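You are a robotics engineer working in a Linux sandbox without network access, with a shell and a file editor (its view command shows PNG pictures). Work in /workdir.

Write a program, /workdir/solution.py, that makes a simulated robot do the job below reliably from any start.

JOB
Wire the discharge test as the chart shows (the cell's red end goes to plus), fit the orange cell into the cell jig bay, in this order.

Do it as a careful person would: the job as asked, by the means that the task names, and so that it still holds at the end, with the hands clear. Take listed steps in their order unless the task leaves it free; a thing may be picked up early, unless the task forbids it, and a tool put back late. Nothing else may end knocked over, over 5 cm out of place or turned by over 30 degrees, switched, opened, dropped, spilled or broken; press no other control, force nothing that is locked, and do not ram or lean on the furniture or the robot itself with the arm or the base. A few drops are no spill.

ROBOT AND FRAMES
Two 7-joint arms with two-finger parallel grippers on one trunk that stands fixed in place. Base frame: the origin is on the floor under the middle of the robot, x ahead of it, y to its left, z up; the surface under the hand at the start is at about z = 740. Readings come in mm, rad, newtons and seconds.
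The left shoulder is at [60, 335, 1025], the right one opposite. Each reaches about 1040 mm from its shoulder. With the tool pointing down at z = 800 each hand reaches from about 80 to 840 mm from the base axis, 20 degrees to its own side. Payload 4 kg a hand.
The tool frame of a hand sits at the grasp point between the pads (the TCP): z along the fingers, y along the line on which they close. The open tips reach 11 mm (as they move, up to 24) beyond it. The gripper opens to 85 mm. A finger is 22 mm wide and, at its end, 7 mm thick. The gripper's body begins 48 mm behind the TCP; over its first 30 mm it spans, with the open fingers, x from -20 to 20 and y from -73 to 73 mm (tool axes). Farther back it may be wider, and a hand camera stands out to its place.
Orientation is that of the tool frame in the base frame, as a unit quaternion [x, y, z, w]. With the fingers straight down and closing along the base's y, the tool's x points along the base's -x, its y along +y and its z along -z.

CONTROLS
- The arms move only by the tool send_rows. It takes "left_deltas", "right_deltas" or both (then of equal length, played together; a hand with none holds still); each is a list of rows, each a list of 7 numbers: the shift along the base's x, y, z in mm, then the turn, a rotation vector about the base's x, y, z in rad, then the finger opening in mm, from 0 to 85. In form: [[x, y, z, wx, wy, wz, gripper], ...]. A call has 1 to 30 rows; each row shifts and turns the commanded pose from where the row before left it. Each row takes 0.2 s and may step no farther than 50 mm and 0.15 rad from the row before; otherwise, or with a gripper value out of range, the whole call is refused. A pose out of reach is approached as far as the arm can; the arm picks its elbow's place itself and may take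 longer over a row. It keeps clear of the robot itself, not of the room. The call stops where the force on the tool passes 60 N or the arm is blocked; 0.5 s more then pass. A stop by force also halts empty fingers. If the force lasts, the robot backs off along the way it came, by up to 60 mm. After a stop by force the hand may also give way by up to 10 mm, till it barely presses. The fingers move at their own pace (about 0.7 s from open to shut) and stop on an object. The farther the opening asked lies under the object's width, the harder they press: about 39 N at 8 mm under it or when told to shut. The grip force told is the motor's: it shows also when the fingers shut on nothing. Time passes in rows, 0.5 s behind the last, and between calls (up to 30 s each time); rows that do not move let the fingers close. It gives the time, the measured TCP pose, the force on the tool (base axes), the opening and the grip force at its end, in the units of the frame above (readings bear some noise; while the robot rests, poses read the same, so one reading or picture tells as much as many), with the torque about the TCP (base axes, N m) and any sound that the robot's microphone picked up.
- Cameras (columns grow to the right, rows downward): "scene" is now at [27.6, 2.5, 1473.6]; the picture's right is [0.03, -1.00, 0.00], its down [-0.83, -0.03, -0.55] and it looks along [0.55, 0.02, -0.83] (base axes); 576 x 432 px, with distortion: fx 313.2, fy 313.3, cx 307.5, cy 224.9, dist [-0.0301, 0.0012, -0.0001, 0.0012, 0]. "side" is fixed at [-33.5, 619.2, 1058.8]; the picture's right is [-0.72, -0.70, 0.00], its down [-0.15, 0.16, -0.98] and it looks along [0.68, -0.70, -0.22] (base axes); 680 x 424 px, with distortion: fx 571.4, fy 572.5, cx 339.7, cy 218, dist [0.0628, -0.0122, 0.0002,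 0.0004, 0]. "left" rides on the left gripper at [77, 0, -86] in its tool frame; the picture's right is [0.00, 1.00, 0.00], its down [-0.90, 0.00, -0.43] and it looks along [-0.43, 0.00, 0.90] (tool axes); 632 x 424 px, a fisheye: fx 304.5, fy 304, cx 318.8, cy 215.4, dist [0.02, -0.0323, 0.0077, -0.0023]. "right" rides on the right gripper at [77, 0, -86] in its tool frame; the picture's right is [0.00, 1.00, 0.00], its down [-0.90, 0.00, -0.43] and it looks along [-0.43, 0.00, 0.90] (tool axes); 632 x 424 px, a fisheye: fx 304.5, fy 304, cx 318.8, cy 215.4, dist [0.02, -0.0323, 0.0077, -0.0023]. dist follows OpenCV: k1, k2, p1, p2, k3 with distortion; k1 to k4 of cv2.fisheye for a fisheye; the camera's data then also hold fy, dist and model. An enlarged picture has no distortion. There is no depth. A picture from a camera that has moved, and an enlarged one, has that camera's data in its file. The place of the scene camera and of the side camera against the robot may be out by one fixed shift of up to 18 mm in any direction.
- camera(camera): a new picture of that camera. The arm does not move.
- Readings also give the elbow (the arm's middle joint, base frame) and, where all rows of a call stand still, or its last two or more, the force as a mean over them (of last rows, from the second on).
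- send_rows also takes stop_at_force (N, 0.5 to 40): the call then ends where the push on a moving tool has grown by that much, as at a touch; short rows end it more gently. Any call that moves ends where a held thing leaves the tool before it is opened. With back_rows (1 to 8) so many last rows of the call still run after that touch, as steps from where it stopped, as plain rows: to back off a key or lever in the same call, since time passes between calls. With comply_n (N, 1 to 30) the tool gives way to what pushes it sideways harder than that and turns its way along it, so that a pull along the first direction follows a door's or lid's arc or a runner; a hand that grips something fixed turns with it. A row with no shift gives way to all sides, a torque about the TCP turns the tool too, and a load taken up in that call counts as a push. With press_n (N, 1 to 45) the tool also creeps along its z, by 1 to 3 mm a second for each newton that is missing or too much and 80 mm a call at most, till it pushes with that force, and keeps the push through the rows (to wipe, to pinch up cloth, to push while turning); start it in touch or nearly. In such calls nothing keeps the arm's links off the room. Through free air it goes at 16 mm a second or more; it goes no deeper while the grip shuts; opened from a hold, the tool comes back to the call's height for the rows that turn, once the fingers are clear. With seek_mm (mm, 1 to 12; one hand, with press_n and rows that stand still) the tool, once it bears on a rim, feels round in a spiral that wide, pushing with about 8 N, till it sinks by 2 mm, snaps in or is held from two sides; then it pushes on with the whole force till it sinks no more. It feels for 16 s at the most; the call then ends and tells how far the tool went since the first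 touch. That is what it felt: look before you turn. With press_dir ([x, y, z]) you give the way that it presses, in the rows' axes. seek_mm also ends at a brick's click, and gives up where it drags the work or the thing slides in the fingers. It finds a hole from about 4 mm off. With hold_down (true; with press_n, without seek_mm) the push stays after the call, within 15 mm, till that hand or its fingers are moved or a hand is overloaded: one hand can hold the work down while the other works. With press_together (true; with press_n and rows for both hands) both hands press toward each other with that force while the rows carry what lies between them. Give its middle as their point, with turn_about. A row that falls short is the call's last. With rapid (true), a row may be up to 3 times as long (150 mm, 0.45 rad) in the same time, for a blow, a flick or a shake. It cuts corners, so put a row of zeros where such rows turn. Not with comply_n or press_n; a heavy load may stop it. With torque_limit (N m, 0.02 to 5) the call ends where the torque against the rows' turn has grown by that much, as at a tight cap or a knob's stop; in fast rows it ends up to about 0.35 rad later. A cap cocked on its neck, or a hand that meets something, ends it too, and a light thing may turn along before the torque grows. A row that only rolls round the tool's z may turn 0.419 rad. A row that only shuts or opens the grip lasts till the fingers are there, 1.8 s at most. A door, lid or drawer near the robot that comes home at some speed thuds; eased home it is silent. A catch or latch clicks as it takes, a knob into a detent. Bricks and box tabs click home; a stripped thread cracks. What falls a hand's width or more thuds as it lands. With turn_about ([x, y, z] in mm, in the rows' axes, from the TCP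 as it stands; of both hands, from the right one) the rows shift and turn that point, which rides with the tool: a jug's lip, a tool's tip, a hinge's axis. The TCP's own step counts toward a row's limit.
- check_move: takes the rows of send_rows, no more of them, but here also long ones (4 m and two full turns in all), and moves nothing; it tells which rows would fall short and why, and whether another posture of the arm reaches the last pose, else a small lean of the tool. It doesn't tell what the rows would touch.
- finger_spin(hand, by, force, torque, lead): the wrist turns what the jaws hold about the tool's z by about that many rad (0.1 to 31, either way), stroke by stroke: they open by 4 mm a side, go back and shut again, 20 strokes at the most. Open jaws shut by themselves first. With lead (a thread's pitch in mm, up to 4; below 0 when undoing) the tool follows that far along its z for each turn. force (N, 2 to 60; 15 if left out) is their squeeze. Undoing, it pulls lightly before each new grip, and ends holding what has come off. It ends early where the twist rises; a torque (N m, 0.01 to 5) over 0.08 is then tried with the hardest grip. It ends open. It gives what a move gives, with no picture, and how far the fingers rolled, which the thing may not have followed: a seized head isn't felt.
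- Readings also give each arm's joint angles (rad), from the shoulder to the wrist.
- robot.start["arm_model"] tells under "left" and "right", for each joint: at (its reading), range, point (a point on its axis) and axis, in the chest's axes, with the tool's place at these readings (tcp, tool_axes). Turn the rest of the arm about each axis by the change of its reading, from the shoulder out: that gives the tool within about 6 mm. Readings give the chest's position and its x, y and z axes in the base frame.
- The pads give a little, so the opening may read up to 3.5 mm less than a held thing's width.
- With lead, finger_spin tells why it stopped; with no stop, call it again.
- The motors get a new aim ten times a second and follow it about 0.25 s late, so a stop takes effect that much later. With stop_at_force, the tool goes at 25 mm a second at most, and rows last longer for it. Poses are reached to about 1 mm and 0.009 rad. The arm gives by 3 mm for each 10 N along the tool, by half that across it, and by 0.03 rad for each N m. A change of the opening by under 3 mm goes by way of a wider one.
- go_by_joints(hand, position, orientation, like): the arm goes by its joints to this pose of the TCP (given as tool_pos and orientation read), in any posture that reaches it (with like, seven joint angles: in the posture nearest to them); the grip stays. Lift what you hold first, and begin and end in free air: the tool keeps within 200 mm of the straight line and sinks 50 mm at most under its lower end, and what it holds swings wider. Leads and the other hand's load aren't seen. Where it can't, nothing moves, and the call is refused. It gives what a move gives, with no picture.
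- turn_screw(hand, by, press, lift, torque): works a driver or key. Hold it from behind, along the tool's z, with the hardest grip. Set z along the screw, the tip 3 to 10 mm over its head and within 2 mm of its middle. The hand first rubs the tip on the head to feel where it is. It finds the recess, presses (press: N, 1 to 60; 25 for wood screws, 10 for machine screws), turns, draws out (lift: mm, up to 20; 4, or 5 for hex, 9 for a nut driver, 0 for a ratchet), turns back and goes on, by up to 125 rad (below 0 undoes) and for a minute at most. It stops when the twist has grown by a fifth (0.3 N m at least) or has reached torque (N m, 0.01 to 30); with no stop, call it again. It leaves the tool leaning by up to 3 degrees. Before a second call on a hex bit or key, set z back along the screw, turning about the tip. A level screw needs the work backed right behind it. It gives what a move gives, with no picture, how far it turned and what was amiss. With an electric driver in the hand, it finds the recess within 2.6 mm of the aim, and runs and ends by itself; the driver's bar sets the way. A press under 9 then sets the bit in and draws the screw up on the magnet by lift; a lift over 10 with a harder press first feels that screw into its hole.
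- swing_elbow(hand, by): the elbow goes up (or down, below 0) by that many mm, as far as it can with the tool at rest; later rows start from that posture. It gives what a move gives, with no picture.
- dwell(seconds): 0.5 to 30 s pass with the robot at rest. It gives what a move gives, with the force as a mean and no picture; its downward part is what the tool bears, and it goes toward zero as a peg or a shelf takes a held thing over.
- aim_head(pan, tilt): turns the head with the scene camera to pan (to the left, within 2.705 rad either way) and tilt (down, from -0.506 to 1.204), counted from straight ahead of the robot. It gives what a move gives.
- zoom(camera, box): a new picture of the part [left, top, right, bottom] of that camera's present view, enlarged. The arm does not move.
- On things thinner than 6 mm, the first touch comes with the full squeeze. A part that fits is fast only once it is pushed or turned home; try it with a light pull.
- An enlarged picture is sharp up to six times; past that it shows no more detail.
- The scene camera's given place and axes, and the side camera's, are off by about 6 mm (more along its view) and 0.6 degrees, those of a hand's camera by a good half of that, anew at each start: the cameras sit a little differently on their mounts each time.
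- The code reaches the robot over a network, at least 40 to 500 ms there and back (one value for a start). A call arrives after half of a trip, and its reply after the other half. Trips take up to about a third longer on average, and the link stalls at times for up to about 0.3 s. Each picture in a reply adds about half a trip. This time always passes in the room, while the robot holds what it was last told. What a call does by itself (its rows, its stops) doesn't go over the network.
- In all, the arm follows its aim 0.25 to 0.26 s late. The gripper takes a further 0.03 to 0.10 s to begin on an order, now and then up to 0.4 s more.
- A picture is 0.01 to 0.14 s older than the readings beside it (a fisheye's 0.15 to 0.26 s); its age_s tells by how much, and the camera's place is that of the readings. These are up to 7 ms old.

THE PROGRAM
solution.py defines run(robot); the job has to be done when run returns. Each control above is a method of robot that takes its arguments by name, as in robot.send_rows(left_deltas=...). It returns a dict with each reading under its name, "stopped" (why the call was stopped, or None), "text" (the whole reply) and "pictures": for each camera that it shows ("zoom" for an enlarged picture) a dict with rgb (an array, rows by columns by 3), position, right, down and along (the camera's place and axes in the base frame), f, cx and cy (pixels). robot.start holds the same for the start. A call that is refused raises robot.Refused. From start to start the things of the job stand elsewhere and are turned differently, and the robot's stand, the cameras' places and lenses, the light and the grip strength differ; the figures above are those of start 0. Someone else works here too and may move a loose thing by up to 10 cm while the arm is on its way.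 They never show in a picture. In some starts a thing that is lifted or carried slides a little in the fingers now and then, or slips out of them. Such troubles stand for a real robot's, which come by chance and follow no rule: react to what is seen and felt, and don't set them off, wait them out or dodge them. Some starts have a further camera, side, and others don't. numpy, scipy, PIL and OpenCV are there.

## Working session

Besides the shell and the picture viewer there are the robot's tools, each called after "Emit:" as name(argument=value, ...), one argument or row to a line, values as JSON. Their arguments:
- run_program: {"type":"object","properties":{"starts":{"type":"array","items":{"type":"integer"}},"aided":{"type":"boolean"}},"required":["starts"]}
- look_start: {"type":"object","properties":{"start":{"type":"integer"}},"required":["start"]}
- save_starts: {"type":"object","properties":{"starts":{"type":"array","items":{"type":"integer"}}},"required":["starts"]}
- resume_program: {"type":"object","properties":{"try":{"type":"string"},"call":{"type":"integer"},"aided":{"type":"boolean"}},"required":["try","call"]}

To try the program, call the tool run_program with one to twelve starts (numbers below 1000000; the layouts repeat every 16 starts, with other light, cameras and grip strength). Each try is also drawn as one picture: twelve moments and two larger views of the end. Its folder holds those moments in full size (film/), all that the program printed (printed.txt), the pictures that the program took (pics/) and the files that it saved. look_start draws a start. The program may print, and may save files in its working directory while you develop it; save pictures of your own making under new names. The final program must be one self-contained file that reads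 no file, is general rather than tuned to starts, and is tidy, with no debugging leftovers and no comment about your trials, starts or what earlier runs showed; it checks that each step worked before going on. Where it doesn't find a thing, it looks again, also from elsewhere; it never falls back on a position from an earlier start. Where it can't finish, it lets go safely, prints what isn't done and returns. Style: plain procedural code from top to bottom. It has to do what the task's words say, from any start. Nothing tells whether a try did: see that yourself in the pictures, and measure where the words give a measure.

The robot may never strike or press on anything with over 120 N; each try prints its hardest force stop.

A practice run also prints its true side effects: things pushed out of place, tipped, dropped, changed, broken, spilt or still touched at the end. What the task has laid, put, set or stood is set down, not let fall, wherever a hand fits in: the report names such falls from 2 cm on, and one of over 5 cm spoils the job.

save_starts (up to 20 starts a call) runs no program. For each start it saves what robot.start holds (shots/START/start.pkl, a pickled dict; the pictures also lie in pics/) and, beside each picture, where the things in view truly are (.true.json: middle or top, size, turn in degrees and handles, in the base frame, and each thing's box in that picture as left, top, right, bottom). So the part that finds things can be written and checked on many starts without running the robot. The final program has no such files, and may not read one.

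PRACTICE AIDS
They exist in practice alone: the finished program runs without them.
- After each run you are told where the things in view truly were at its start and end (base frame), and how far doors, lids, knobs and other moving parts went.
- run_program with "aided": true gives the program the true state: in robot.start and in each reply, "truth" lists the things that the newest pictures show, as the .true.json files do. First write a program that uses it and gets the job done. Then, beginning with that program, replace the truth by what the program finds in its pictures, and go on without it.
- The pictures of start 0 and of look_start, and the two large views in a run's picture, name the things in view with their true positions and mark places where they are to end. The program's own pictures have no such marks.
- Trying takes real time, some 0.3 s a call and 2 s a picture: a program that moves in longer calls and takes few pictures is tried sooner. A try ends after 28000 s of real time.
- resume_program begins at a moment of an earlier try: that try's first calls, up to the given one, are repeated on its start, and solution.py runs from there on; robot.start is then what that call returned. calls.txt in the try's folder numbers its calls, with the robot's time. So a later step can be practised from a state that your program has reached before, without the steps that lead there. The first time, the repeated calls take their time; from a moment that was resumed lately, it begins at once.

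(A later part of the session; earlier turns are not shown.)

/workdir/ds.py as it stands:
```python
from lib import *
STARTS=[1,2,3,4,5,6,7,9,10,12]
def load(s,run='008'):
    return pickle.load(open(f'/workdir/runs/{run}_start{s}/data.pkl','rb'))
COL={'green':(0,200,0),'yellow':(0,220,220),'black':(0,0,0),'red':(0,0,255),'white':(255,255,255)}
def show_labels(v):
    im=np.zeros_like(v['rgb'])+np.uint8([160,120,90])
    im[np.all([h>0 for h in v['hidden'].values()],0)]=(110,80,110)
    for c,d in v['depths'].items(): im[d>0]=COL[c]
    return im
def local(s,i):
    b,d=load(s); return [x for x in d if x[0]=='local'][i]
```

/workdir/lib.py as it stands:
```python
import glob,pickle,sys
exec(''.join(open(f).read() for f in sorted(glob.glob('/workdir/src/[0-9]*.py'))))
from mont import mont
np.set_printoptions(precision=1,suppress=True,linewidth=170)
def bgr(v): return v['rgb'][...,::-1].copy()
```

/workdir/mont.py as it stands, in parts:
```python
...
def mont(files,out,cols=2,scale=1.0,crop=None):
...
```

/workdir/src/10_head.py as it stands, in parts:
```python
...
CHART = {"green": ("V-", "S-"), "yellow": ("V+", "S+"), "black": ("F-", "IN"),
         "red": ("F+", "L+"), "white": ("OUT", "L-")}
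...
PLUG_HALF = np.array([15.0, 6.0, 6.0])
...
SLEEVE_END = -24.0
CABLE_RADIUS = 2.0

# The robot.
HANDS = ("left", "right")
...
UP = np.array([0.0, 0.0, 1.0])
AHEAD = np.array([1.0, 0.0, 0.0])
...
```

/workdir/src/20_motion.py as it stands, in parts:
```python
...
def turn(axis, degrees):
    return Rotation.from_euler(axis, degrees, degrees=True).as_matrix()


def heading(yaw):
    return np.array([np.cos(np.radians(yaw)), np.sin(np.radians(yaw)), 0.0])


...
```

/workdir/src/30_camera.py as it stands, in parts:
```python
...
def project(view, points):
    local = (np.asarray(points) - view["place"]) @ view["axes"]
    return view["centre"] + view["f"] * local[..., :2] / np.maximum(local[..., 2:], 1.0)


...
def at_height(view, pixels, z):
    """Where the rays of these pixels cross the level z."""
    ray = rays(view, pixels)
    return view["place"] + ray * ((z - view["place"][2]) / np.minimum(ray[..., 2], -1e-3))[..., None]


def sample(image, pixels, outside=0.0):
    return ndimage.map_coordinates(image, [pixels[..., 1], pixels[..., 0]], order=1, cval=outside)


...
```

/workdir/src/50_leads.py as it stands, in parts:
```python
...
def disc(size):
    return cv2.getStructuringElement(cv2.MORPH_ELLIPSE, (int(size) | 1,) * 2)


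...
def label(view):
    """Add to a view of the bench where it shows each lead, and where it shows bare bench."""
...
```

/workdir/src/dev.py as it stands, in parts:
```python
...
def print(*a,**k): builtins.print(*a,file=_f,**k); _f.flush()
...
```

View /workdir/v/a.png

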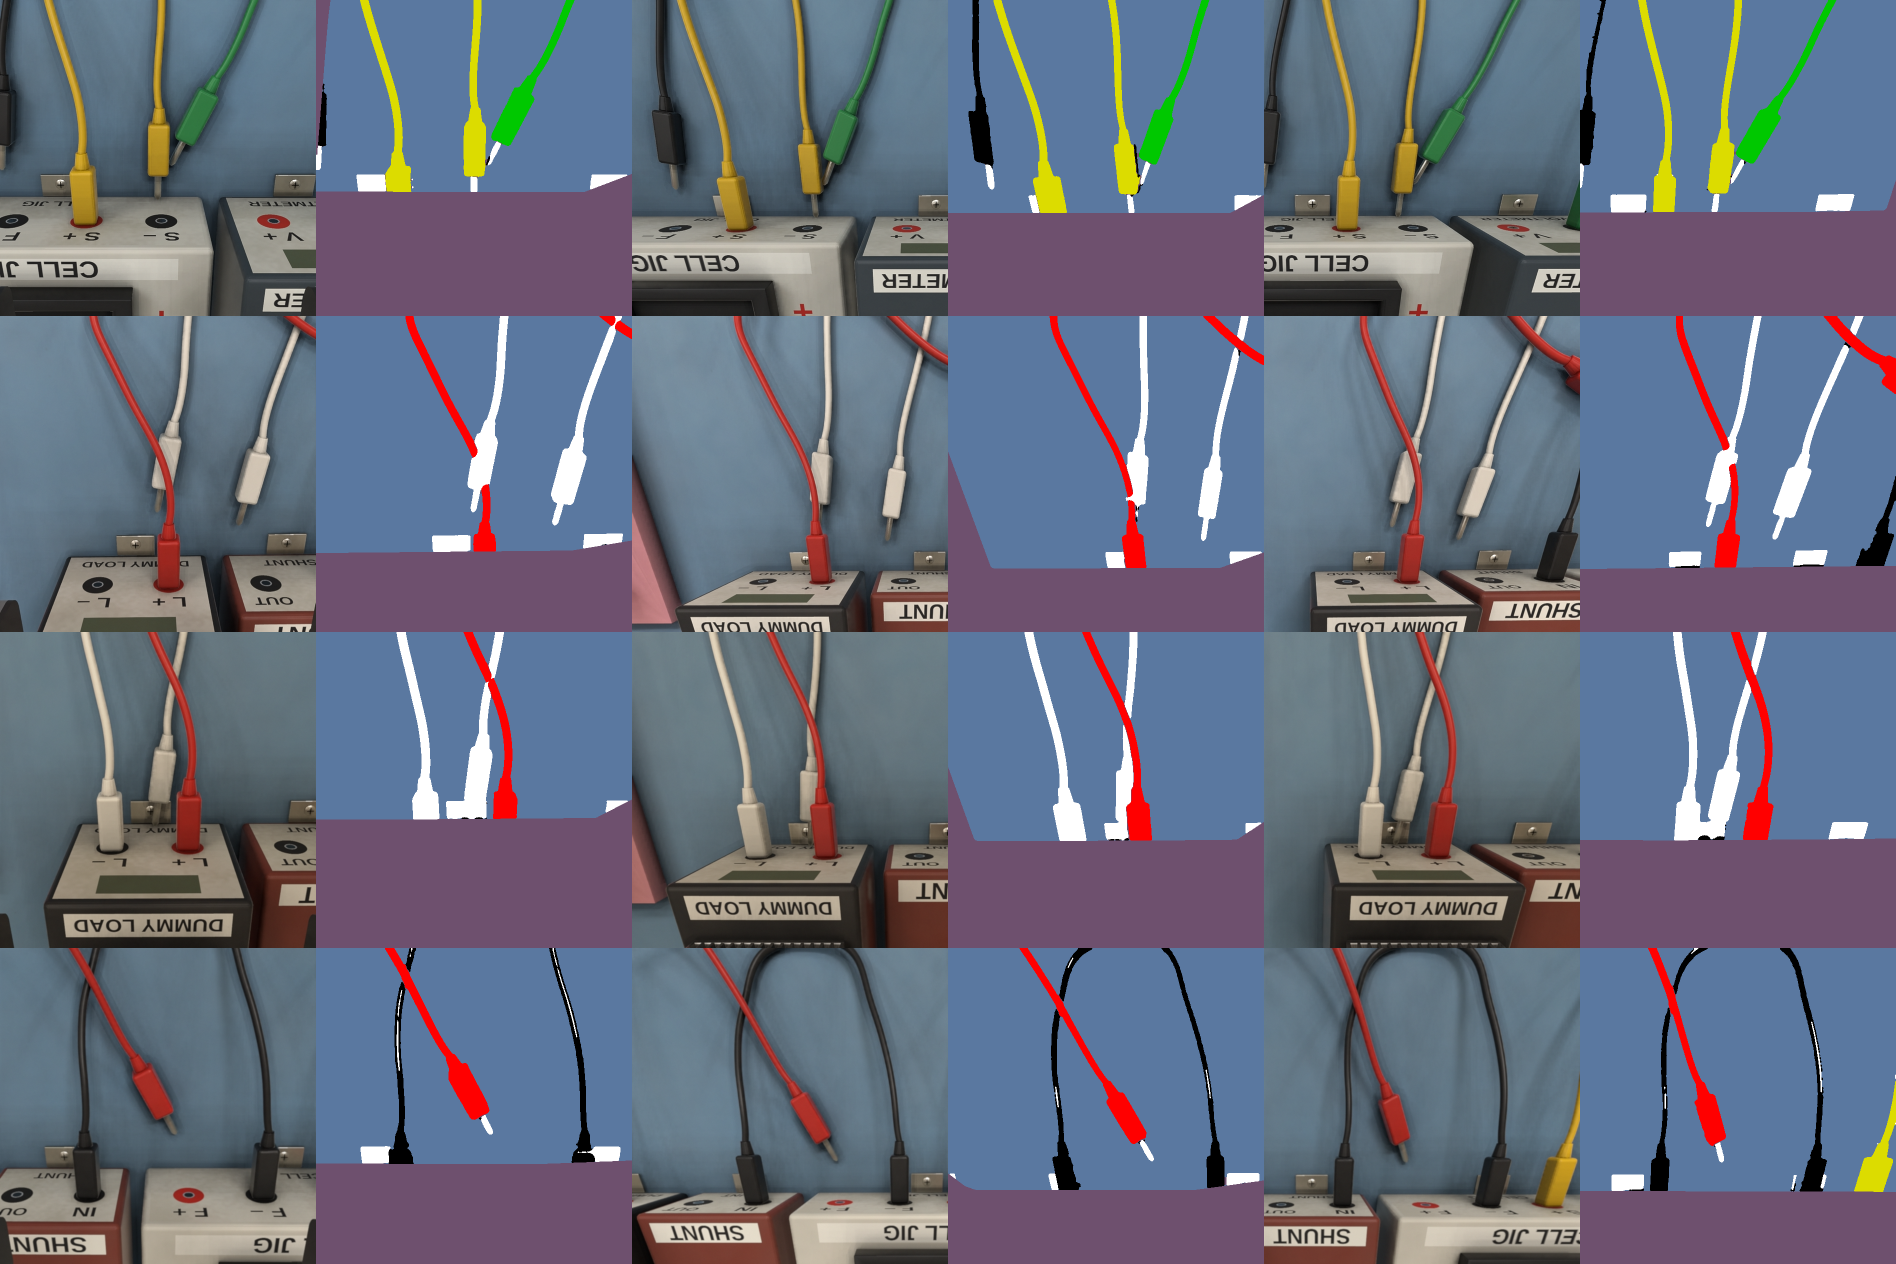

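```bash
cd /workdir && cat >> src/50_leads.py <<'E'


def inside(view, colour, points):
    """How deep (mm) the points' rays pass through this colour, and whether the view can tell."""
    pixels = project(view, points)
    scale = ((points - view["place"]) @ view["axes"][:, 2]) / view["f"]
    return (sample(view["depths"][colour], pixels) * scale,
            sample(view["hidden"][colour], pixels, outside=1.0) < 0.5)


def lead_points(views, colour):
    """Balls (x, y, z, radius) along the middle of all that has this colour, by parallax."""
    levels = np.arange(2.0, 110.0, 1.5)
    balls = []
    for view in views:
        depths = view["depths"][colour]
        ridge = (depths >= cv2.dilate(depths, disc(3)) - 0.2) & (depths > 1.4)
        pixels = np.argwhere(ridge)[:, ::-1]
        pixels = pixels[np.unique(pixels // 2, axis=0, return_index=True)[1]]
        points = np.stack([at_height(view, pixels, z) for z in levels], 1)
        radius = inside(view, colour, points)[0]
        cost = 0.004 * levels + 3.0 * (points[..., 0] > 0) + 0.5 * np.maximum(radius - levels - 1, 0)
        witnesses = np.zeros(cost.shape)
        for other in views:
            if other is not view:
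                depth, told = inside(other, colour, points)
                cost += np.where(told, np.clip(radius - depth, 0, 4), 1.3)
                witnesses += told & (depth > 0.4 * radius)
                cost += 3.0 * (told & (depth < -0.7))
        cost[witnesses == 0] = 9.0
        row = np.arange(len(pixels))
        best = cost.argmin(1)
        balls.append(np.c_[points[row, best], radius[row, best]][cost[row, best] < 3.0])
    balls = np.concatenate(balls)
    company = spatial.cKDTree(balls[:, :3]).query_ball_point(balls[:, :3], 4.0, return_length=True)
    return balls[company >= 4]


def plug_axes(pose):
    """A plug's pose is the middle of its body, its heading, its nose's rise and its roll."""
    return turn("z", pose[3]) @ turn("y", -pose[4]) @ turn("x", pose[5])


def plug_points(pose, local):
    return pose[:3] + np.asarray(local, float) @ plug_axes(pose).T


def along_plug(pose, distances):
    return pose[:3] + np.multiply.outer(distances, plug_axes(pose)[:, 0])


def outline_marks(view, colour, pose):
    """Points on the body's edges that this view should show at the colour's border."""
    corners = np.array(list(itertools.product((-1, 1), repeat=3))) * (PLUG_HALF - 0.3)
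    ring = corners[spatial.ConvexHull(project(view, plug_points(pose, corners))).vertices]
    marks = np.array([a + share * (b - a) for a, b in zip(ring, np.roll(ring, 1, 0))
                      for share in np.linspace(0.12, 0.88, 7 if a[0] != b[0] else 4)])
    marks = marks[(marks[:, 0] > -14) | (np.abs(marks[:, 1:]).min(1) > 4)]
    clear = [inside(view, colour, plug_points(pose, marks * grown))[1]
             for grown in ([0.9, 0.75, 0.75], [1.1, 1.3, 1.3])]
    return marks[clear[0] & clear[1]]


def fit_plug(views, colour, pose):
    """Fit a plug's body to the colour's outlines: its pose and the share of them that agree."""
    def misses(guess):
        return np.concatenate(
            [inside(v, colour, plug_points(guess, m))[0] - guess[6] for v, m in zip(views, marks)]
            + [[(guess[2] - PLUG_HALF[2]) / 8, guess[4] / 12, guess[5] / 12, guess[6]]])

    guess = np.r_[pose, 0.0]
    for softness in (1.5, 0.6, 0.4):
        marks = [outline_marks(view, colour, guess) for view in views]
        if sum(map(len, marks)) < 24:
            return pose, 0.0
        fit = optimize.least_squares(misses, guess, loss="cauchy", f_scale=softness, max_nfev=12,
                                     x_scale=[1, 1, 1, 5, 5, 10, 1])
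        guess = fit.x
    return guess[:6], np.mean(np.abs(fit.fun[:-4]) < 0.8) * (abs(guess[6]) < 1.2)


def sleeve_sign(views, colour, pose):
    """How plainly the plug's sleeve and cable show behind its body (mm of their radius)."""
    points = along_plug(pose, np.arange(-17.0, -31.0, -2.0))
    signs = []
    for view in views:
        depth, told = inside(view, colour, points)
        if colour == "white":
            depth = np.where(sample(view["light"], project(view, points)) > 0.15, depth, 0.0)
        signs += list(np.clip(depth[told], 0.0, 3.5))
    return np.sum(signs) / (len(signs) + 3)


def find_plugs(views, colour, balls):
    """The poses of the loose plugs of this colour."""
    thick = balls[(balls[:, 3] > 4.2) & ((balls[:, 0] < -42) | (balls[:, 2] < 24))]
    plugs = []
    while len(thick) >= 4:
        gaps = spatial.distance.cdist(thick[:, :3], thick[:, :3])
        group = gaps[((gaps < 8) @ np.minimum(thick[:, 3] - 3.5, 3)).argmax()] < 14
        middle = np.median(thick[group, :3], 0)
        way = np.linalg.svd(thick[group, :2] - middle[:2], full_matrices=False)[2][0]
        thick = thick[~group]
        for extra in (0.0, 30.0, -30.0):
            yaw = np.degrees(np.arctan2(way[1], way[0])) + extra
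            pose, share = fit_plug(views, colour, np.r_[middle, yaw, 0.0, 0.0])
            if share > 0.6:
                break
        ends = [pose, pose * [1, 1, 1, 1, -1, -1] + [0, 0, 0, 180, 0, 0]]
        signs = [sleeve_sign(views, colour, end) for end in ends]
        if share > 0.6 and max(signs) > 1.0 and all(np.linalg.norm(p[:3] - pose[:3]) > 9 for p in plugs):
            pose = ends[int(np.argmax(signs))]
            pose[3] = (pose[3] + 180) % 360 - 180
            plugs.append(pose)
    return plugs
E
cat > c2.py <<'E'
from ds import *
import time
E=[];t0=time.time();n=0
for s in [int(a) for a in sys.argv[1:]]:
    b,d=load(s)
    for i,x in enumerate([x for x in d if x[0]=='local']):
        vs=[label(v) for v in x[2]]; col=x[4]; n+=1
        B=lead_points(vs,col); P=find_plugs(vs,col,B)
        T=[(c-heading(y)*8,y,t) for c,y,t in x[3][col] if c[2]<25]
        tg=x[5]
        msg=[]
        for p in P:
            c,y,t=min(T,key=lambda t:np.linalg.norm(t[0]-p[:3]))
            e=np.r_[(p[:3]-c)@turn('z',y),(p[3]-y+180)%360-180,p[4]-(t-90),p[5]]
            E.append(e)
            if np.abs(e[:3]).max()>2 or abs(e[3])>3 or abs(e[4])>4 or abs(e[5])>8: msg.append(('ERR',p,e))
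        if not any(np.linalg.norm(p[:3]-tg)<15 for p in P): msg.append(('MISSED',tg))
        if msg: print(s,i,col,msg)
E=np.array(E); print(len(E),np.median(E,0),np.percentile(np.abs(E),90,axis=0),(time.time()-t0)/n)
E
(python3 c2.py 1 2 3 4 5 > v/o1.txt 2>&1 &  python3 c2.py 6 7 9 10 12 > v/o2.txt 2>&1; wait); cat v/o1.txt v/o2.txt
```

```text
1 5 black [('ERR', array([ -63.8, -101.1,    8.8,  -33. ,    1.8,    1.5]), array([ 0.2,  1.1,  3.1, -0.2,  1.8,  1.5]))]
1 9 white [('ERR', array([ -37.3, -196.1,    6.4,   12.2,   -4.3,   -0.9]), array([ 0.9, -0.4,  0.6, -1. , -4.3, -0.9]))]
2 4 black [('MISSED', array([-104.6,  -30.7,    6. ]))]
2 5 black [('MISSED', array([ -59.3, -104.5,    7. ]))]
2 7 red [('ERR', array([-50.7, -79.8,   8.8,  26.3,  -1.2,   0.6]), array([0. , 0.3, 1.8, 0. , 8.8, 0.6]))]
3 4 black [('ERR', array([-88.1, -43.5,   9.3,  -6.6,   5.8,  -5.3]), array([ 0.7,  0.9,  2.5,  0.4,  5.8, -5.3])), ('MISSED', array([-74.9,   4.8,   6.9]))]
3 5 black [('ERR', array([-32.6, -73.4,   9.1,  -8.1,  -1.8,  -4.4]), array([ 1.2, -0.1,  2.2, -0.1, -1.8, -4.4]))]
4 4 black [('ERR', array([-98.4, -60.9,   8.3, -35.4,  27.5,   2.6]), array([-0. ,  0.1,  2.6,  1.6, 27.5,  2.6])), ('MISSED', array([-62. , -25.8,   5.7]))]
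4 5 black [('MISSED', array([-28. , -82.8,   5.7]))]
4 9 white [('MISSED', array([ -22. , -241.8,    5.7]))]
5 0 green [('ERR', array([-141.1,  158.4,    7.5,   14.4,   -0.5,    1. ]), array([ 0.2, -0. ,  2. ,  0.5, -0.5,  1. ]))]
5 2 yellow [('ERR', array([-100.4,   16.8,    7.6,   -6.1,   -1.3,   -0.5]), array([ 0.1,  0.7,  2.1, -0.1, -1.3, -0.5]))]
5 4 black [('ERR', array([-57.7, -77. ,  10. ,  -9.4,   9.3,  -6.3]), array([ 0.8,  0.3,  3.2,  0.4,  9.3, -6.3])), ('ERR', array([-49.4, -27.3,   9.1,  -9.5,  -1. ,  -3.5]), array([ 0.1,  0.9,  2.4,  0.3, -1. , -3.5]))]
5 5 black [('ERR', array([-43.3, -85.1,  10.2, -20.1,  -0.4,   2.6]), array([ 0.6,  0.9,  3.5, -0.3, -0.4,  2.6]))]
68 [ 0.5  0.2  0.8 -0.  -0.2  0.1] [1.1 1.  2.2 1.  3.2 4.4] 1.9795334815979004
6 1 green [('ERR', array([-46.7,  88.8,   7.5, -24.6,  -4.3,  -2.9]), array([-0.8,  0.8,  1.3, -0.6, -4.3, -2.9]))]
6 4 black [('MISSED', array([-103.3,  -16.4,    6.2]))]
6 5 black [('ERR', array([-121.4,  -63.4,    8.4,  -11.9,    3.9,   -5.3]), array([-0.4,  0.3,  2.3,  0. ,  3.9, -5.3]))]
6 9 white [('ERR', array([ -29.5, -236.8,    2.8,  -17.7,    2.5,  -12.3]), array([  0.4,  -0.9,  -3.4,   0.3,   2.5, -12.3]))]
7 0 green [('ERR', array([-129.3,  179.9,    8.2,  -18.3,    2.2,   -4.2]), array([ 0.6, -1.7,  2.9, -0.2,  2.2, -4.2])), ('ERR', array([-143.5,  135.4,    7.4,  -15.6,    1. ,    0.1]), array([ 0.5, -1.8,  2.1, -0.5,  1. ,  0.1]))]
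7 2 yellow [('ERR', array([-61.4, 102.9,   7. ,  -6.3,  -9.3,   1.7]), array([-0.3, -2.2,  1.7,  0.8, -9.3,  1.7]))]
7 3 yellow [('ERR', array([-53.2,  98.2,   6.8,  27.4,  -2.5,   1.1]), array([-0.2, -2.3,  1.5,  0.5, -2.5,  1.1]))]
7 4 black [('ERR', array([-65.1, -41.3,   9. ,   4.3,   8.4,  -6.8]), array([-0.6, -0.4,  1.6,  0.4,  8.4, -6.8]))]
7 5 black [('ERR', array([-30.9, -52.3,  10.2,   5.6,  13.9,   6.5]), array([-0.3, -0. ,  2.8, -0.3, 13.9,  6.5]))]
7 8 white [('ERR', array([-142.3, -210.9,    7.2,   31.3,    0.3,    8.5]), array([-1.1,  1.2, -0.2,  0.4,  0.3,  8.5]))]
9 1 green [('ERR', array([-30.8, 117.4,   7.4,   3.7,  -5. ,  -0.1]), array([-0.2, -0.2,  2.1,  0.9, -5. , -0.1]))]
9 4 black [('MISSED', array([-52. , -38.7,   6.2]))]
9 5 black [('MISSED', array([-47. , -98.7,   6.2]))]
10 4 black [('ERR', array([-59.2, -92.1,   7.9,   3.1,   7.1,  -6.9]), array([-0.1, -0.2,  1.9,  2. ,  7.1, -6.9])), ('MISSED', array([-53.1, -41.7,   6. ]))]
10 5 black [('ERR', array([-54.8, -89.9,   8.5, -20.8,   9.6,  -1.1]), array([ 0.7,  0.2,  2.5,  0.2,  9.6, -1.1]))]
10 9 white [('ERR', array([ -30.8, -223.2,    6. ,  171.6,  180.5,  357.5]), array([  0.3,  -0.6,  -0. , 179.6, 180.5, 357.5]))]
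12 0 green [('ERR', array([-127.2,  172.9,    7.7,    2.3,    3.1,   -4. ]), array([ 0.1, -2.3,  1.8,  0.7,  3.1, -4. ])), ('ERR', array([-125.2,  123.2,    5.5,    1.6,    0. ,   -2.9]), array([ 0.5, -2.1, -0.4, -0.1,  0. , -2.9]))]
12 2 yellow [('ERR', array([-65.1,  34.8,   7.2,  22.9,   6.8,   2.2]), array([ 0. , -1.3,  1.4,  0.3,  6.8,  2.2]))]
12 4 black [('ERR', array([-98.8, -37. ,   8.8, -11.5,   0.6,   9.4]), array([-0.1,  0.9,  2.7, -0.7,  0.6,  9.4]))]
12 5 black [('MISSED', array([ -73.8, -117.4,    6.1]))]
12 9 white [('MISSED', array([ -20.5, -245.2,    6.1]))]
66 [ 0.  -0.1  0.9  0.3  0.4  0.3] [1.1 1.7 2.1 1.1 5.9 6.7] 2.0741863107681273
```

```bash
cd /workdir && cat > c3.py <<'E'
from ds import *
ims=[]
for s,i in ((2,4),(9,5),(4,9),(7,0)):
    x=local(s,i); col=x[4]
    c,y,t=min(x[3][col],key=lambda t:np.linalg.norm(t[0]-x[5])); pose=np.r_[c-heading(y)*8,y,t-90,0]
    for v in x[2]:
        label(v); q=project(v,pose[:3]).astype(int)
        corners=np.array(list(itertools.product((-1,1),repeat=3)))*PLUG_HALF
        for im in (bgr(v),show_labels(v)):
            im=cv2.resize(im[max(q[1]-70,0):q[1]+70,max(q[0]-50,0):q[0]+50],None,fx=3,fy=3,interpolation=cv2.INTER_CUBIC)
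            p=(project(v,plug_points(pose,corners))-[max(q[0]-50,0),max(q[1]-70,0)]+.5)*3
            cv2.polylines(im,[cv2.convexHull(p.astype(np.int32))],True,(255,0,255),1); ims.append(im)
mont(ims,'v/a.png',6,1)
E
python3 c3.py
```

```text
(no output)
```

View /workdir/v/a.png

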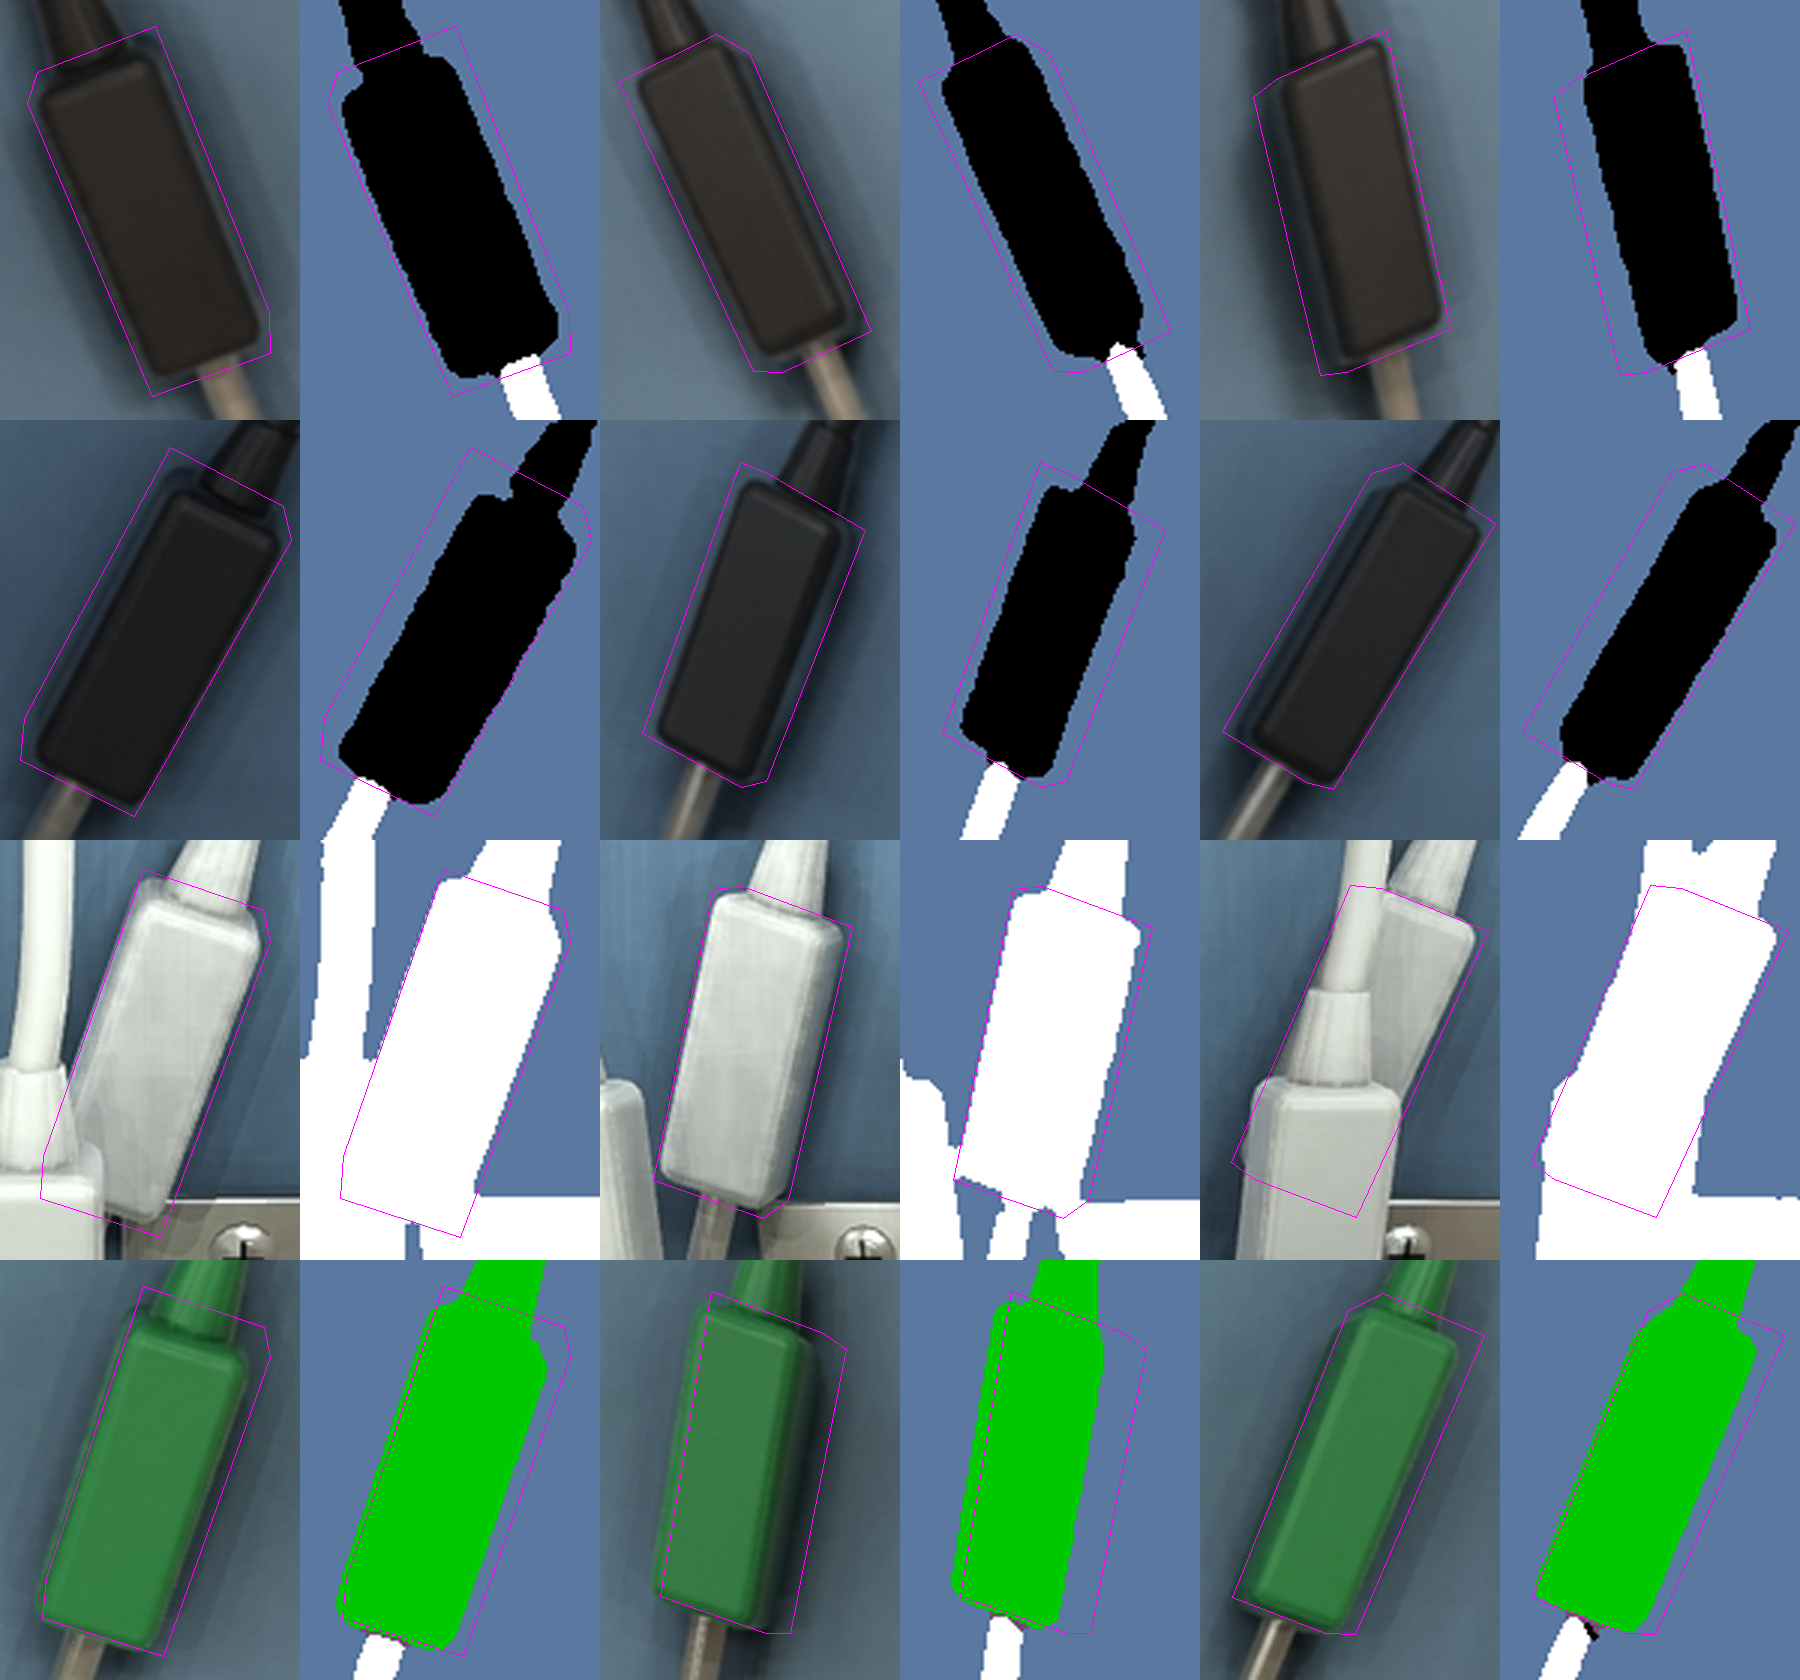

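```bash
cd /workdir && cat > c4.py <<'E'
from ds import *
np.set_printoptions(precision=2)
ims=[]
for s in STARTS:
    b,d=load(s)
    for h in HANDS:
        H=[x for x in d if x[0]=='hand' and x[1]==h]
        R=[]
        for x in H:
            v=x[2][1]; p,A=x[5]
            # rectify onto the plane of the fingers' rear faces (tool x=+11)
            Y,Z=np.meshgrid(np.arange(-24,24.01,.1),np.arange(32,-12,-.1))
            pts=p+np.stack([np.full_like(Y,11),Y,Z],-1)@A.T
            q=project(v,pts).astype(np.float32)
            im=cv2.remap(v['rgb'],q[...,0],q[...,1],cv2.INTER_LINEAR)
            g=im.astype(float).mean(2)[120:300].mean(0); e=np.abs(np.gradient(ndimage.gaussian_filter1d(g,2)))
            sc=[np.sum(e[240+k+np.arange(70,170)]*e[240+k-np.arange(70,170)]) for k in range(-40,41)]
            t=min(x[6],key=lambda t:np.linalg.norm(t[0]-p))
            R.append(((np.argmax(sc)-40)*.1, (A.T@(t[0]-p))[1]))
        cv2.line(im,(240,0),(240,440),(255,0,255),1); cv2.line(im,(0,75),(480,75),(255,0,255),1)
        ims.append(im[...,::-1])
        R=np.array(R); print(s,h,'finger midline',R[:,0],'true plug y in tool',R[:,1], 'origin',b[h][0])
mont(ims,'v/a.png',5,.75)
E
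python3 c4.py
```

```text
1 left finger midline [1.4 1.1 1.  1.2] true plug y in tool [ 0.15  0.2   0.32 -0.22] origin [500.31  38.94 740.7 ]
1 right finger midline [0.5 0.2 0.5 0.4] true plug y in tool [ 0.05 -0.47  0.09  0.08] origin [501.12  38.06 740.24]
2 left finger midline [-0.3  0.2 -0.1 -0.2] true plug y in tool [-0.25 -0.16  0.26 -0.16] origin [600.51  37.66 740.68]
2 right finger midline [0.4 0.6 0.3 0.5 0.7 0.2] true plug y in tool [ 0.58  0.89  0.18  0.51  0.1  -0.12] origin [599.76  38.29 739.99]
3 left finger midline [0.7 0.7 0.8] true plug y in tool [ 0.05 -0.37  0.29] origin [499.65 -11.04 741.02]
3 right finger midline [ 0.   0.   0.3 -0.1  0.   0.4] true plug y in tool [-0.17  0.28  0.37 -0.35  0.07 -0.34] origin [500.92 -11.84 739.15]
4 left finger midline [-0.4 -0.1 -0.1 -0.4] true plug y in tool [-0.5   0.47  0.02  0.03] origin [500.87  38.02 740.56]
4 right finger midline [ 0.  -0.2  0.  -0.2  0.1] true plug y in tool [-0.27 -0.02  0.29 -0.22 -0.03] origin [500.    37.79 740.26]
5 left finger midline [0.7 0.9] true plug y in tool [-0.37 -0.48] origin [549.65  38.72 740.55]
5 right finger midline [0.4 0.4 0.1 0.4] true plug y in tool [-0.09  0.29  0.13  0.36] origin [550.86  38.38 739.3 ]
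6 left finger midline [ 1.9  1.5 -1.9] true plug y in tool [-0.33  0.15  1.98] origin [550.09 -10.4  739.87]
6 right finger midline [-0.1  0.1  0.   0. ] true plug y in tool [-0.23  0.49  0.25 -0.37] origin [550.29 -11.67 739.85]
7 left finger midline [-1.3 -0.9 -1.3 -1.2] true plug y in tool [-0.2   0.99 -0.25  0.02] origin [500.07 -12.95 740.68]
7 right finger midline [0.  0.3 0.1 0.  0.  0. ] true plug y in tool [ 0.12 -0.26  0.2   0.37  0.12 -0.23] origin [499.52 -11.56 738.58]
9 left finger midline [-0.1  0.1  0.   0.2] true plug y in tool [ 0.13 -0.3   0.2   0.1 ] origin [500.11 -11.93 740.65]
9 right finger midline [0.3 0.5 0.5 0.5 0.5 0.5] true plug y in tool [-0.01 -0.39 -0.14  0.01  0.17  0.16] origin [500.1  -11.38 739.77]
10 left finger midline [0.8 0.8 0.8 0.7] true plug y in tool [ 0.5   0.27 -0.47 -0.17] origin [500.78 -11.3  740.86]
10 right finger midline [-0.9 -0.4 -0.6 -0.8] true plug y in tool [-0.18 -0.05 -0.43 -0.2 ] origin [500.07 -12.31 740.  ]
12 left finger midline [-1.1 -1.  -1.1 -1.4] true plug y in tool [-0.26  0.53 -0.34 -0.45] origin [450.55 -12.7  740.15]
12 right finger midline [0.1 0.2 0.2 0.1 0.1] true plug y in tool [-0.34  0.52 -0.22 -0.17 -0.24] origin [450.15 -11.81 739.85]
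```

View /workdir/v/a.png

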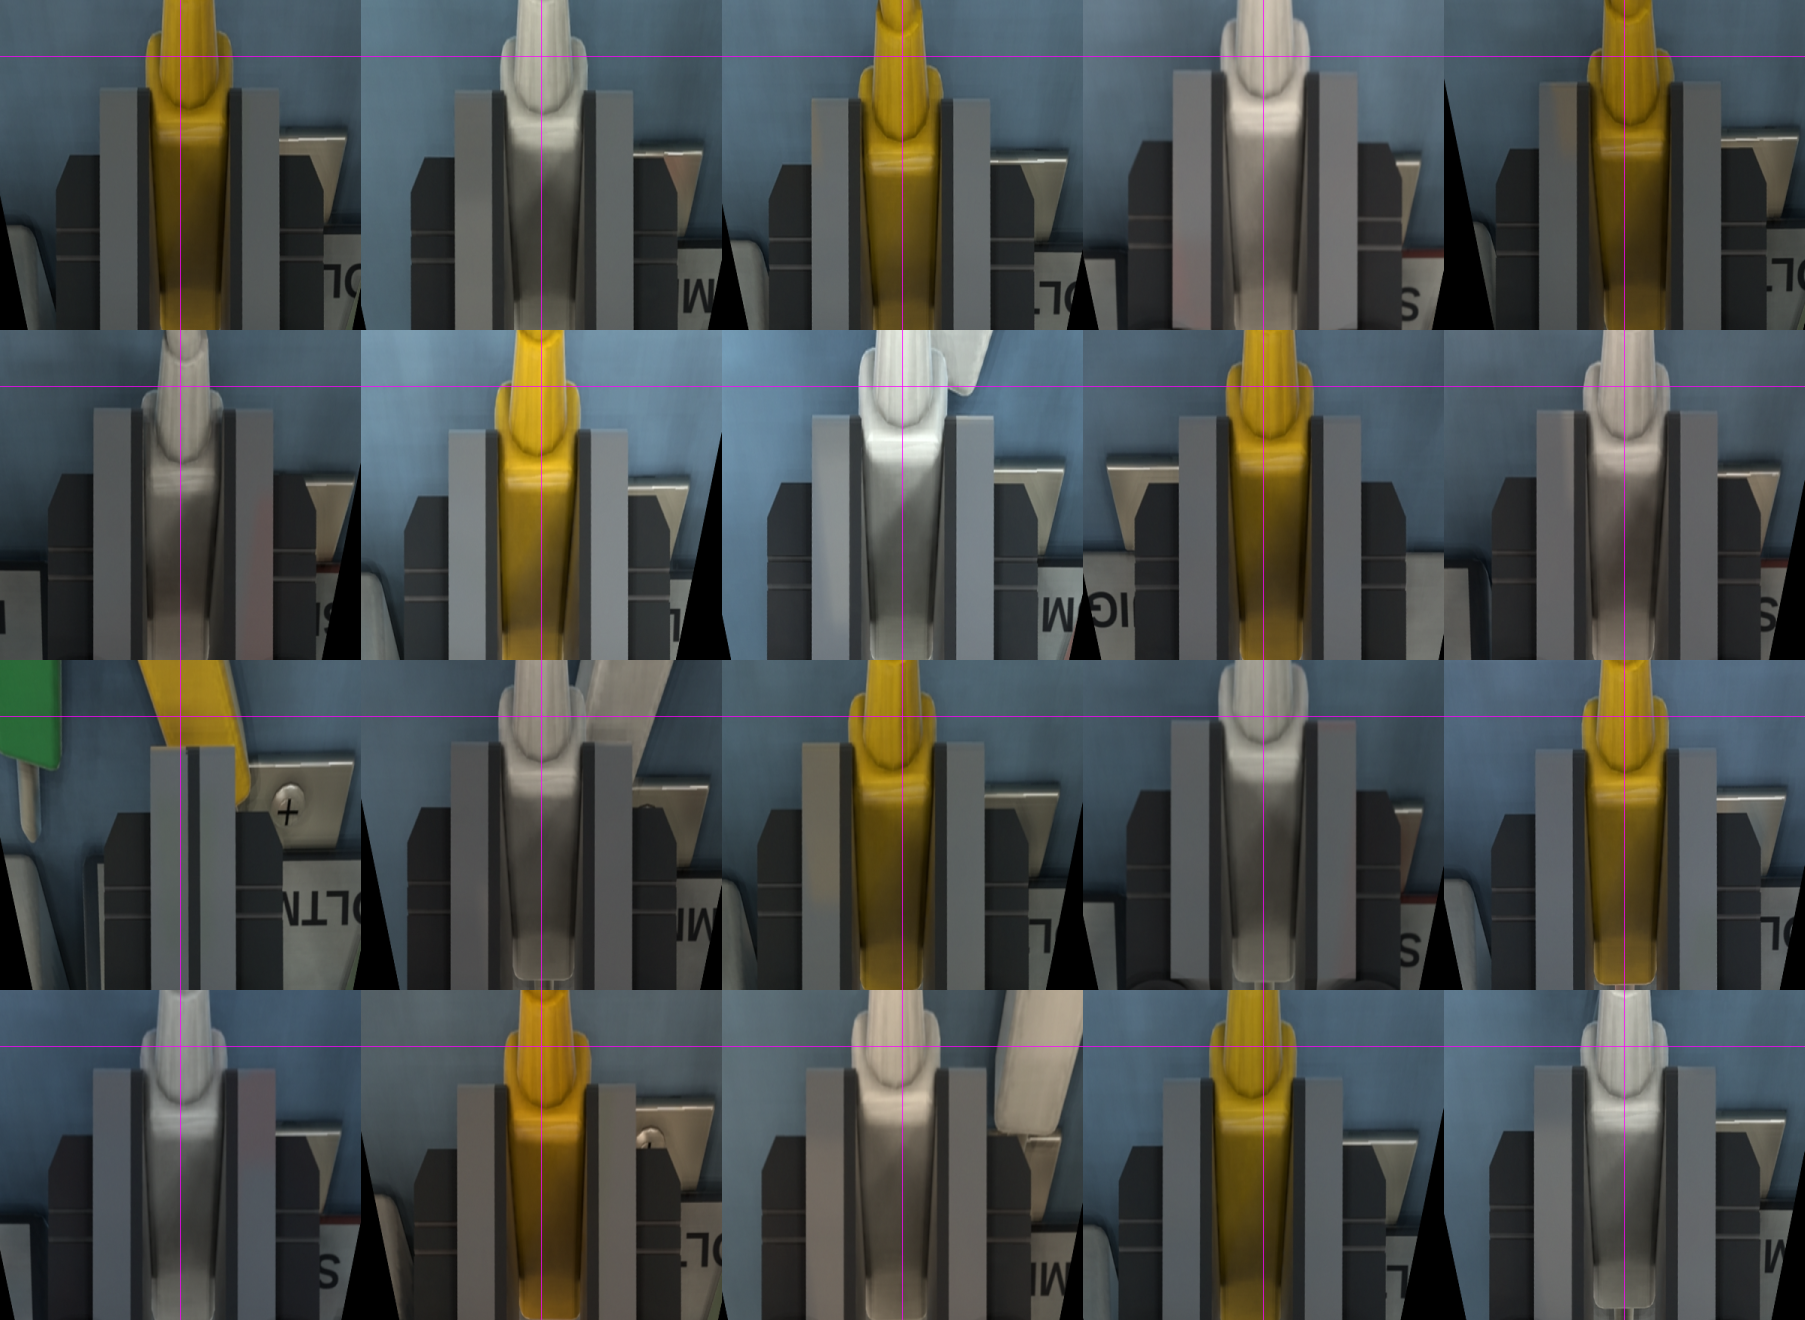

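```bash
cd /workdir && python3 - <<'E'
s=open('src/50_leads.py').read()
s=s[:s.index('def outline_marks')]
s+='''def outline(view, pose, corners):
    """Points of the plug's own frame along the outline that these corners have in the view."""
    ring = corners[spatial.ConvexHull(project(view, plug_points(pose, corners))).vertices]
    marks = np.array([a + share * (b - a) for a, b in zip(ring, np.roll(ring, 1, 0))
                      for share in np.linspace(0.15, 0.85, 6 if a[0] != b[0] else 3)])
    return marks[(marks[:, 0] > -14) | (np.abs(marks[:, 1:]).min(1) > 3.5)]


def plug_marks(view, colour, pose, with_ends):
    """Points to test in a view: round the top face, round the whole body, beside sleeve and pin."""
    corners = np.array(list(itertools.product((-1, 1), repeat=3))) * (PLUG_HALF - 0.4)
    top = corners[np.argsort(plug_points(pose, corners)[:, 2])[4:]]
    marks = []
    for ring in (outline(view, pose, top), outline(view, pose, corners)):
        clear = [inside(view, colour, plug_points(pose, ring * grown))[1]
                 for grown in ([0.9, 0.75, 1.0], [1.1, 1.3, 1.0])]
        marks.append(ring[clear[0] & clear[1]])
    across = np.cross(AHEAD, (pose[:3] - view["place"]) @ plug_axes(pose))
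    across /= np.linalg.norm(across)
    for shade, places, radius in [(colour, [-22, -24, -26, -28], 2.2), ("white", [22, 24, 26, 28], 1.7)]:
        pairs = np.outer(places, AHEAD) + np.multiply.outer([-radius, radius], across)[:, None]
        depth, told = inside(view, shade, plug_points(pose, pairs))
        marks.append(pairs[:, with_ends & told.all(0) & (np.abs(depth.mean(0) - 0.2) < 1.2)])
    return marks


def plug_misses(view, colour, pose, marks):
    """The top face must show the colour and nothing beyond the body may; its sides can do either."""
    top, body, sleeve, pin = (inside(view, shade, plug_points(pose, m))[0]
                              for shade, m in zip([colour] * 3 + ["white"], marks))
    swell = MASK_SWELL[colour]
    return np.concatenate([np.minimum(top - swell, 0), np.maximum(body - swell, 0),
                           sleeve[0] - sleeve[1], pin[0] - pin[1]])


def fit_plug(views, colour, pose, with_ends):
    """Fit a plug to the colour's outlines: its pose and the share of test points that agree."""
    def misses(guess):
        return np.concatenate([plug_misses(v, colour, guess, m) for v, m in zip(views, marks)]
                              + [[(guess[2] - PLUG_HALF[2]) / 6, guess[4] / 14, guess[5] / 8]])

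    for softness in (0.6, 0.4) if with_ends else (1.5, 0.7):
        marks = [plug_marks(view, colour, pose, with_ends) for view in views]
        if sum(len(m[0]) for m in marks) < 8 * len(views):
            return pose, 0.0
        fit = optimize.least_squares(misses, pose, loss="cauchy", f_scale=softness, max_nfev=10,
                                     x_scale=[1, 1, 1, 5, 5, 10])
        pose = fit.x
    return pose, np.mean(np.abs(fit.fun[:-3]) < 0.9)


def sleeve_sign(views, colour, pose):
    """How plainly the plug's sleeve and cable show behind its body (mm of their radius)."""
    points = along_plug(pose, np.arange(-17.0, -31.0, -2.0))
    signs = []
    for view in views:
        depth, told = inside(view, colour, points)
        if colour == "white":
            depth = np.where(sample(view["light"], project(view, points)) > 0.2, depth, 0.0)
        signs += list(np.clip(depth[told], 0.0, 3.5))
    return np.sum(signs) / (len(signs) + 3)


def find_plugs(views, colour, balls):
    """The poses of the loose plugs of this colour, the best fitting first."""
    thick = balls[(balls[:, 3] > 4.0) & (balls[:, 0] < -17) & ((balls[:, 0] < -42) | (balls[:, 2] < 24))]
    found = []
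    while len(thick) >= 4:
        gaps = spatial.distance.cdist(thick[:, :3], thick[:, :3])
        group = gaps[((gaps < 8) @ np.minimum(thick[:, 3] - 3.5, 3)).argmax()] < 14
        middle = np.median(thick[group, :3], 0) - 1.5 * UP
        way = np.linalg.svd(thick[group, :2] - middle[:2], full_matrices=False)[2][0]
        thick = thick[~group]
        if any(np.linalg.norm(pose[:3] - middle) < 9 for _, pose in found):
            continue
        for extra in (0.0, 30.0, -30.0):
            yaw = np.degrees(np.arctan2(way[1], way[0])) + extra
            pose, share = fit_plug(views, colour, np.r_[middle, yaw, 0.0, 0.0], False)
            if share > 0.75:
                break
        ends = [pose, pose * [1, 1, 1, 1, -1, -1] + [0, 0, 0, 180, 0, 0]]
        signs = [sleeve_sign(views, colour, end) for end in ends]
        if share > 0.7 and max(signs) > 0.9:
            pose, share = fit_plug(views, colour, ends[int(np.argmax(signs))], True)
            pose[3] = (pose[3] + 180) % 360 - 180
            if share > 0.72 and np.abs(pose[4:]).max() < 60 and 2 < pose[2] < 60:
                found.append((share, pose))
    plugs = []
    for _, pose in sorted(found, key=lambda entry: -entry[0]):
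        if all(np.linalg.norm(other[:3] - pose[:3]) > 10 for other in plugs):
            plugs.append(pose)
    return plugs
'''
open('src/50_leads.py','w').write(s)
s=open('src/10_head.py').read()
s=s.replace('''CABLE_RADIUS = 2.0
''','''CABLE_RADIUS = 2.0
MASK_SWELL = {"green": 0.1, "yellow": 0.4, "black": -0.3, "red": 0.4, "white": 0.2}
''')
open('src/10_head.py','w').write(s)
s=open('c2.py').read()
s=s.replace("E.append(e)","E.append(np.r_[e,list(CHART).index(col),fit_plug(vs,col,p,True)[1]*10])").replace("E=np.array(E); print(","E=np.array(E)\nfor k,c in enumerate(CHART): print(c,np.median(E[E[:,6]==k],0),np.std(E[E[:,6]==k],0))\nprint(").replace("np.abs(e[:3]).max()>2 ","np.abs(e[:3]).max()>2.5 ")
open('c2.py','w').write(s)
E
(python3 c2.py 1 2 3 4 5 > v/o1.txt 2>&1 &  python3 c2.py 6 7 9 10 12 > v/o2.txt 2>&1; wait); cat v/o1.txt v/o2.txt
```

```text
1 8 white [('ERR', array([ -85. , -214.7,    6.9,  173.4,    7.2,   -2.5]), array([  -8.7,   -0.6,    1.2, -175.8,    7.2,   -2.5]))]
4 9 white [('ERR', array([ -33.8, -238.3,    5.2,  -17.6,    0.9,   -0.1]), array([-4.3, -0.5, -0.5,  1.4,  0.9, -0.1]))]
5 8 white [('MISSED', array([ -54.2, -212.5,    6.7]))]
green [ 0.6  0.  -0.  -0.5  0.9 -0.5  0.   9.6] [0.5 0.7 0.4 0.7 1.  2.1 0.  0.2]
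yellow [ 0.7  0.1 -0.4  0.5  0.7 -0.9  1.   9.6] [0.4 0.7 0.6 0.6 1.5 1.5 0.  0.2]
black [ 0.5  0.3 -0.3 -0.3  0.4 -0.2  2.   9.6] [0.7 0.4 0.5 0.5 1.1 1.9 0.  0.1]
red [ 0.4  0.2 -1.2  0.2  1.3  0.8  3.   9.7] [0.7 0.6 0.8 0.6 0.8 2.6 0.  0.2]
white [ 0.3  0.2 -0.5 -0.2  0.3 -0.1  4.   9.4] [ 2.6  0.5  0.8 43.9  2.   2.2  0.   0.5]
75 [ 0.5  0.2 -0.4  0.1  0.7 -0.4  2.   9.6] [1.3 1.1 1.4 1.  2.  3.8 4.  9.7] 3.240307869911194
6 9 white [('ERR', array([ -34.6, -234. ,    5.6,  -16. ,   -0.5,   -2.8]), array([-5.3,  0.3, -0.5,  1.9, -0.5, -2.8]))]
7 9 white [('ERR', array([-112.8, -163.4,    5.8, -123.4,   -1.4,    3.9]), array([-15.4,   0.7,  -1.6, 175.7,  -1.4,   3.9]))]
10 9 white [('ERR', array([ -34.4, -222.9,    4.4,   -5.9,    0.3,   -3. ]), array([-3.4, -0.8, -1.6,  2.1,  0.3, -3. ])), ('ERR', array([ -20.6, -224.4,    4.9,   -4.2,   -0. ,   -0. ]), array([10.5, -0.4, -1.1,  3.8, -0. , -0. ]))]
12 9 white [('MISSED', array([ -20.5, -245.2,    6.1]))]
green [ 0.5 -0.5 -0.3  0.3  1.  -0.4  0.   9.6] [0.6 1.1 0.6 0.6 1.  2.1 0.  0.4]
yellow [ 0.2 -0.8 -0.4  0.7  0.9  0.9  1.   9.5] [0.6 1.3 0.3 0.8 0.8 2.5 0.  0.2]
black [-0.   0.5 -0.5 -0.2  0.7 -0.9  2.   9.6] [0.5 0.5 0.5 0.4 1.1 1.7 0.  0.2]
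red [-0.1  0.2 -0.6  0.3  1.  -0.3  3.   9.6] [0.6 0.5 0.5 0.7 1.  1.6 0.  0.1]
white [ 0.1  0.2 -0.3  0.5  0.3 -0.   4.   9.4] [ 5.   0.4  0.7 43.7  1.   1.9  0.   0.6]
75 [ 0.   0.1 -0.4  0.3  0.8 -0.3  2.   9.6] [1.2 1.6 1.1 1.3 2.  3.2 4.  9.7] 3.4855570554733277
```

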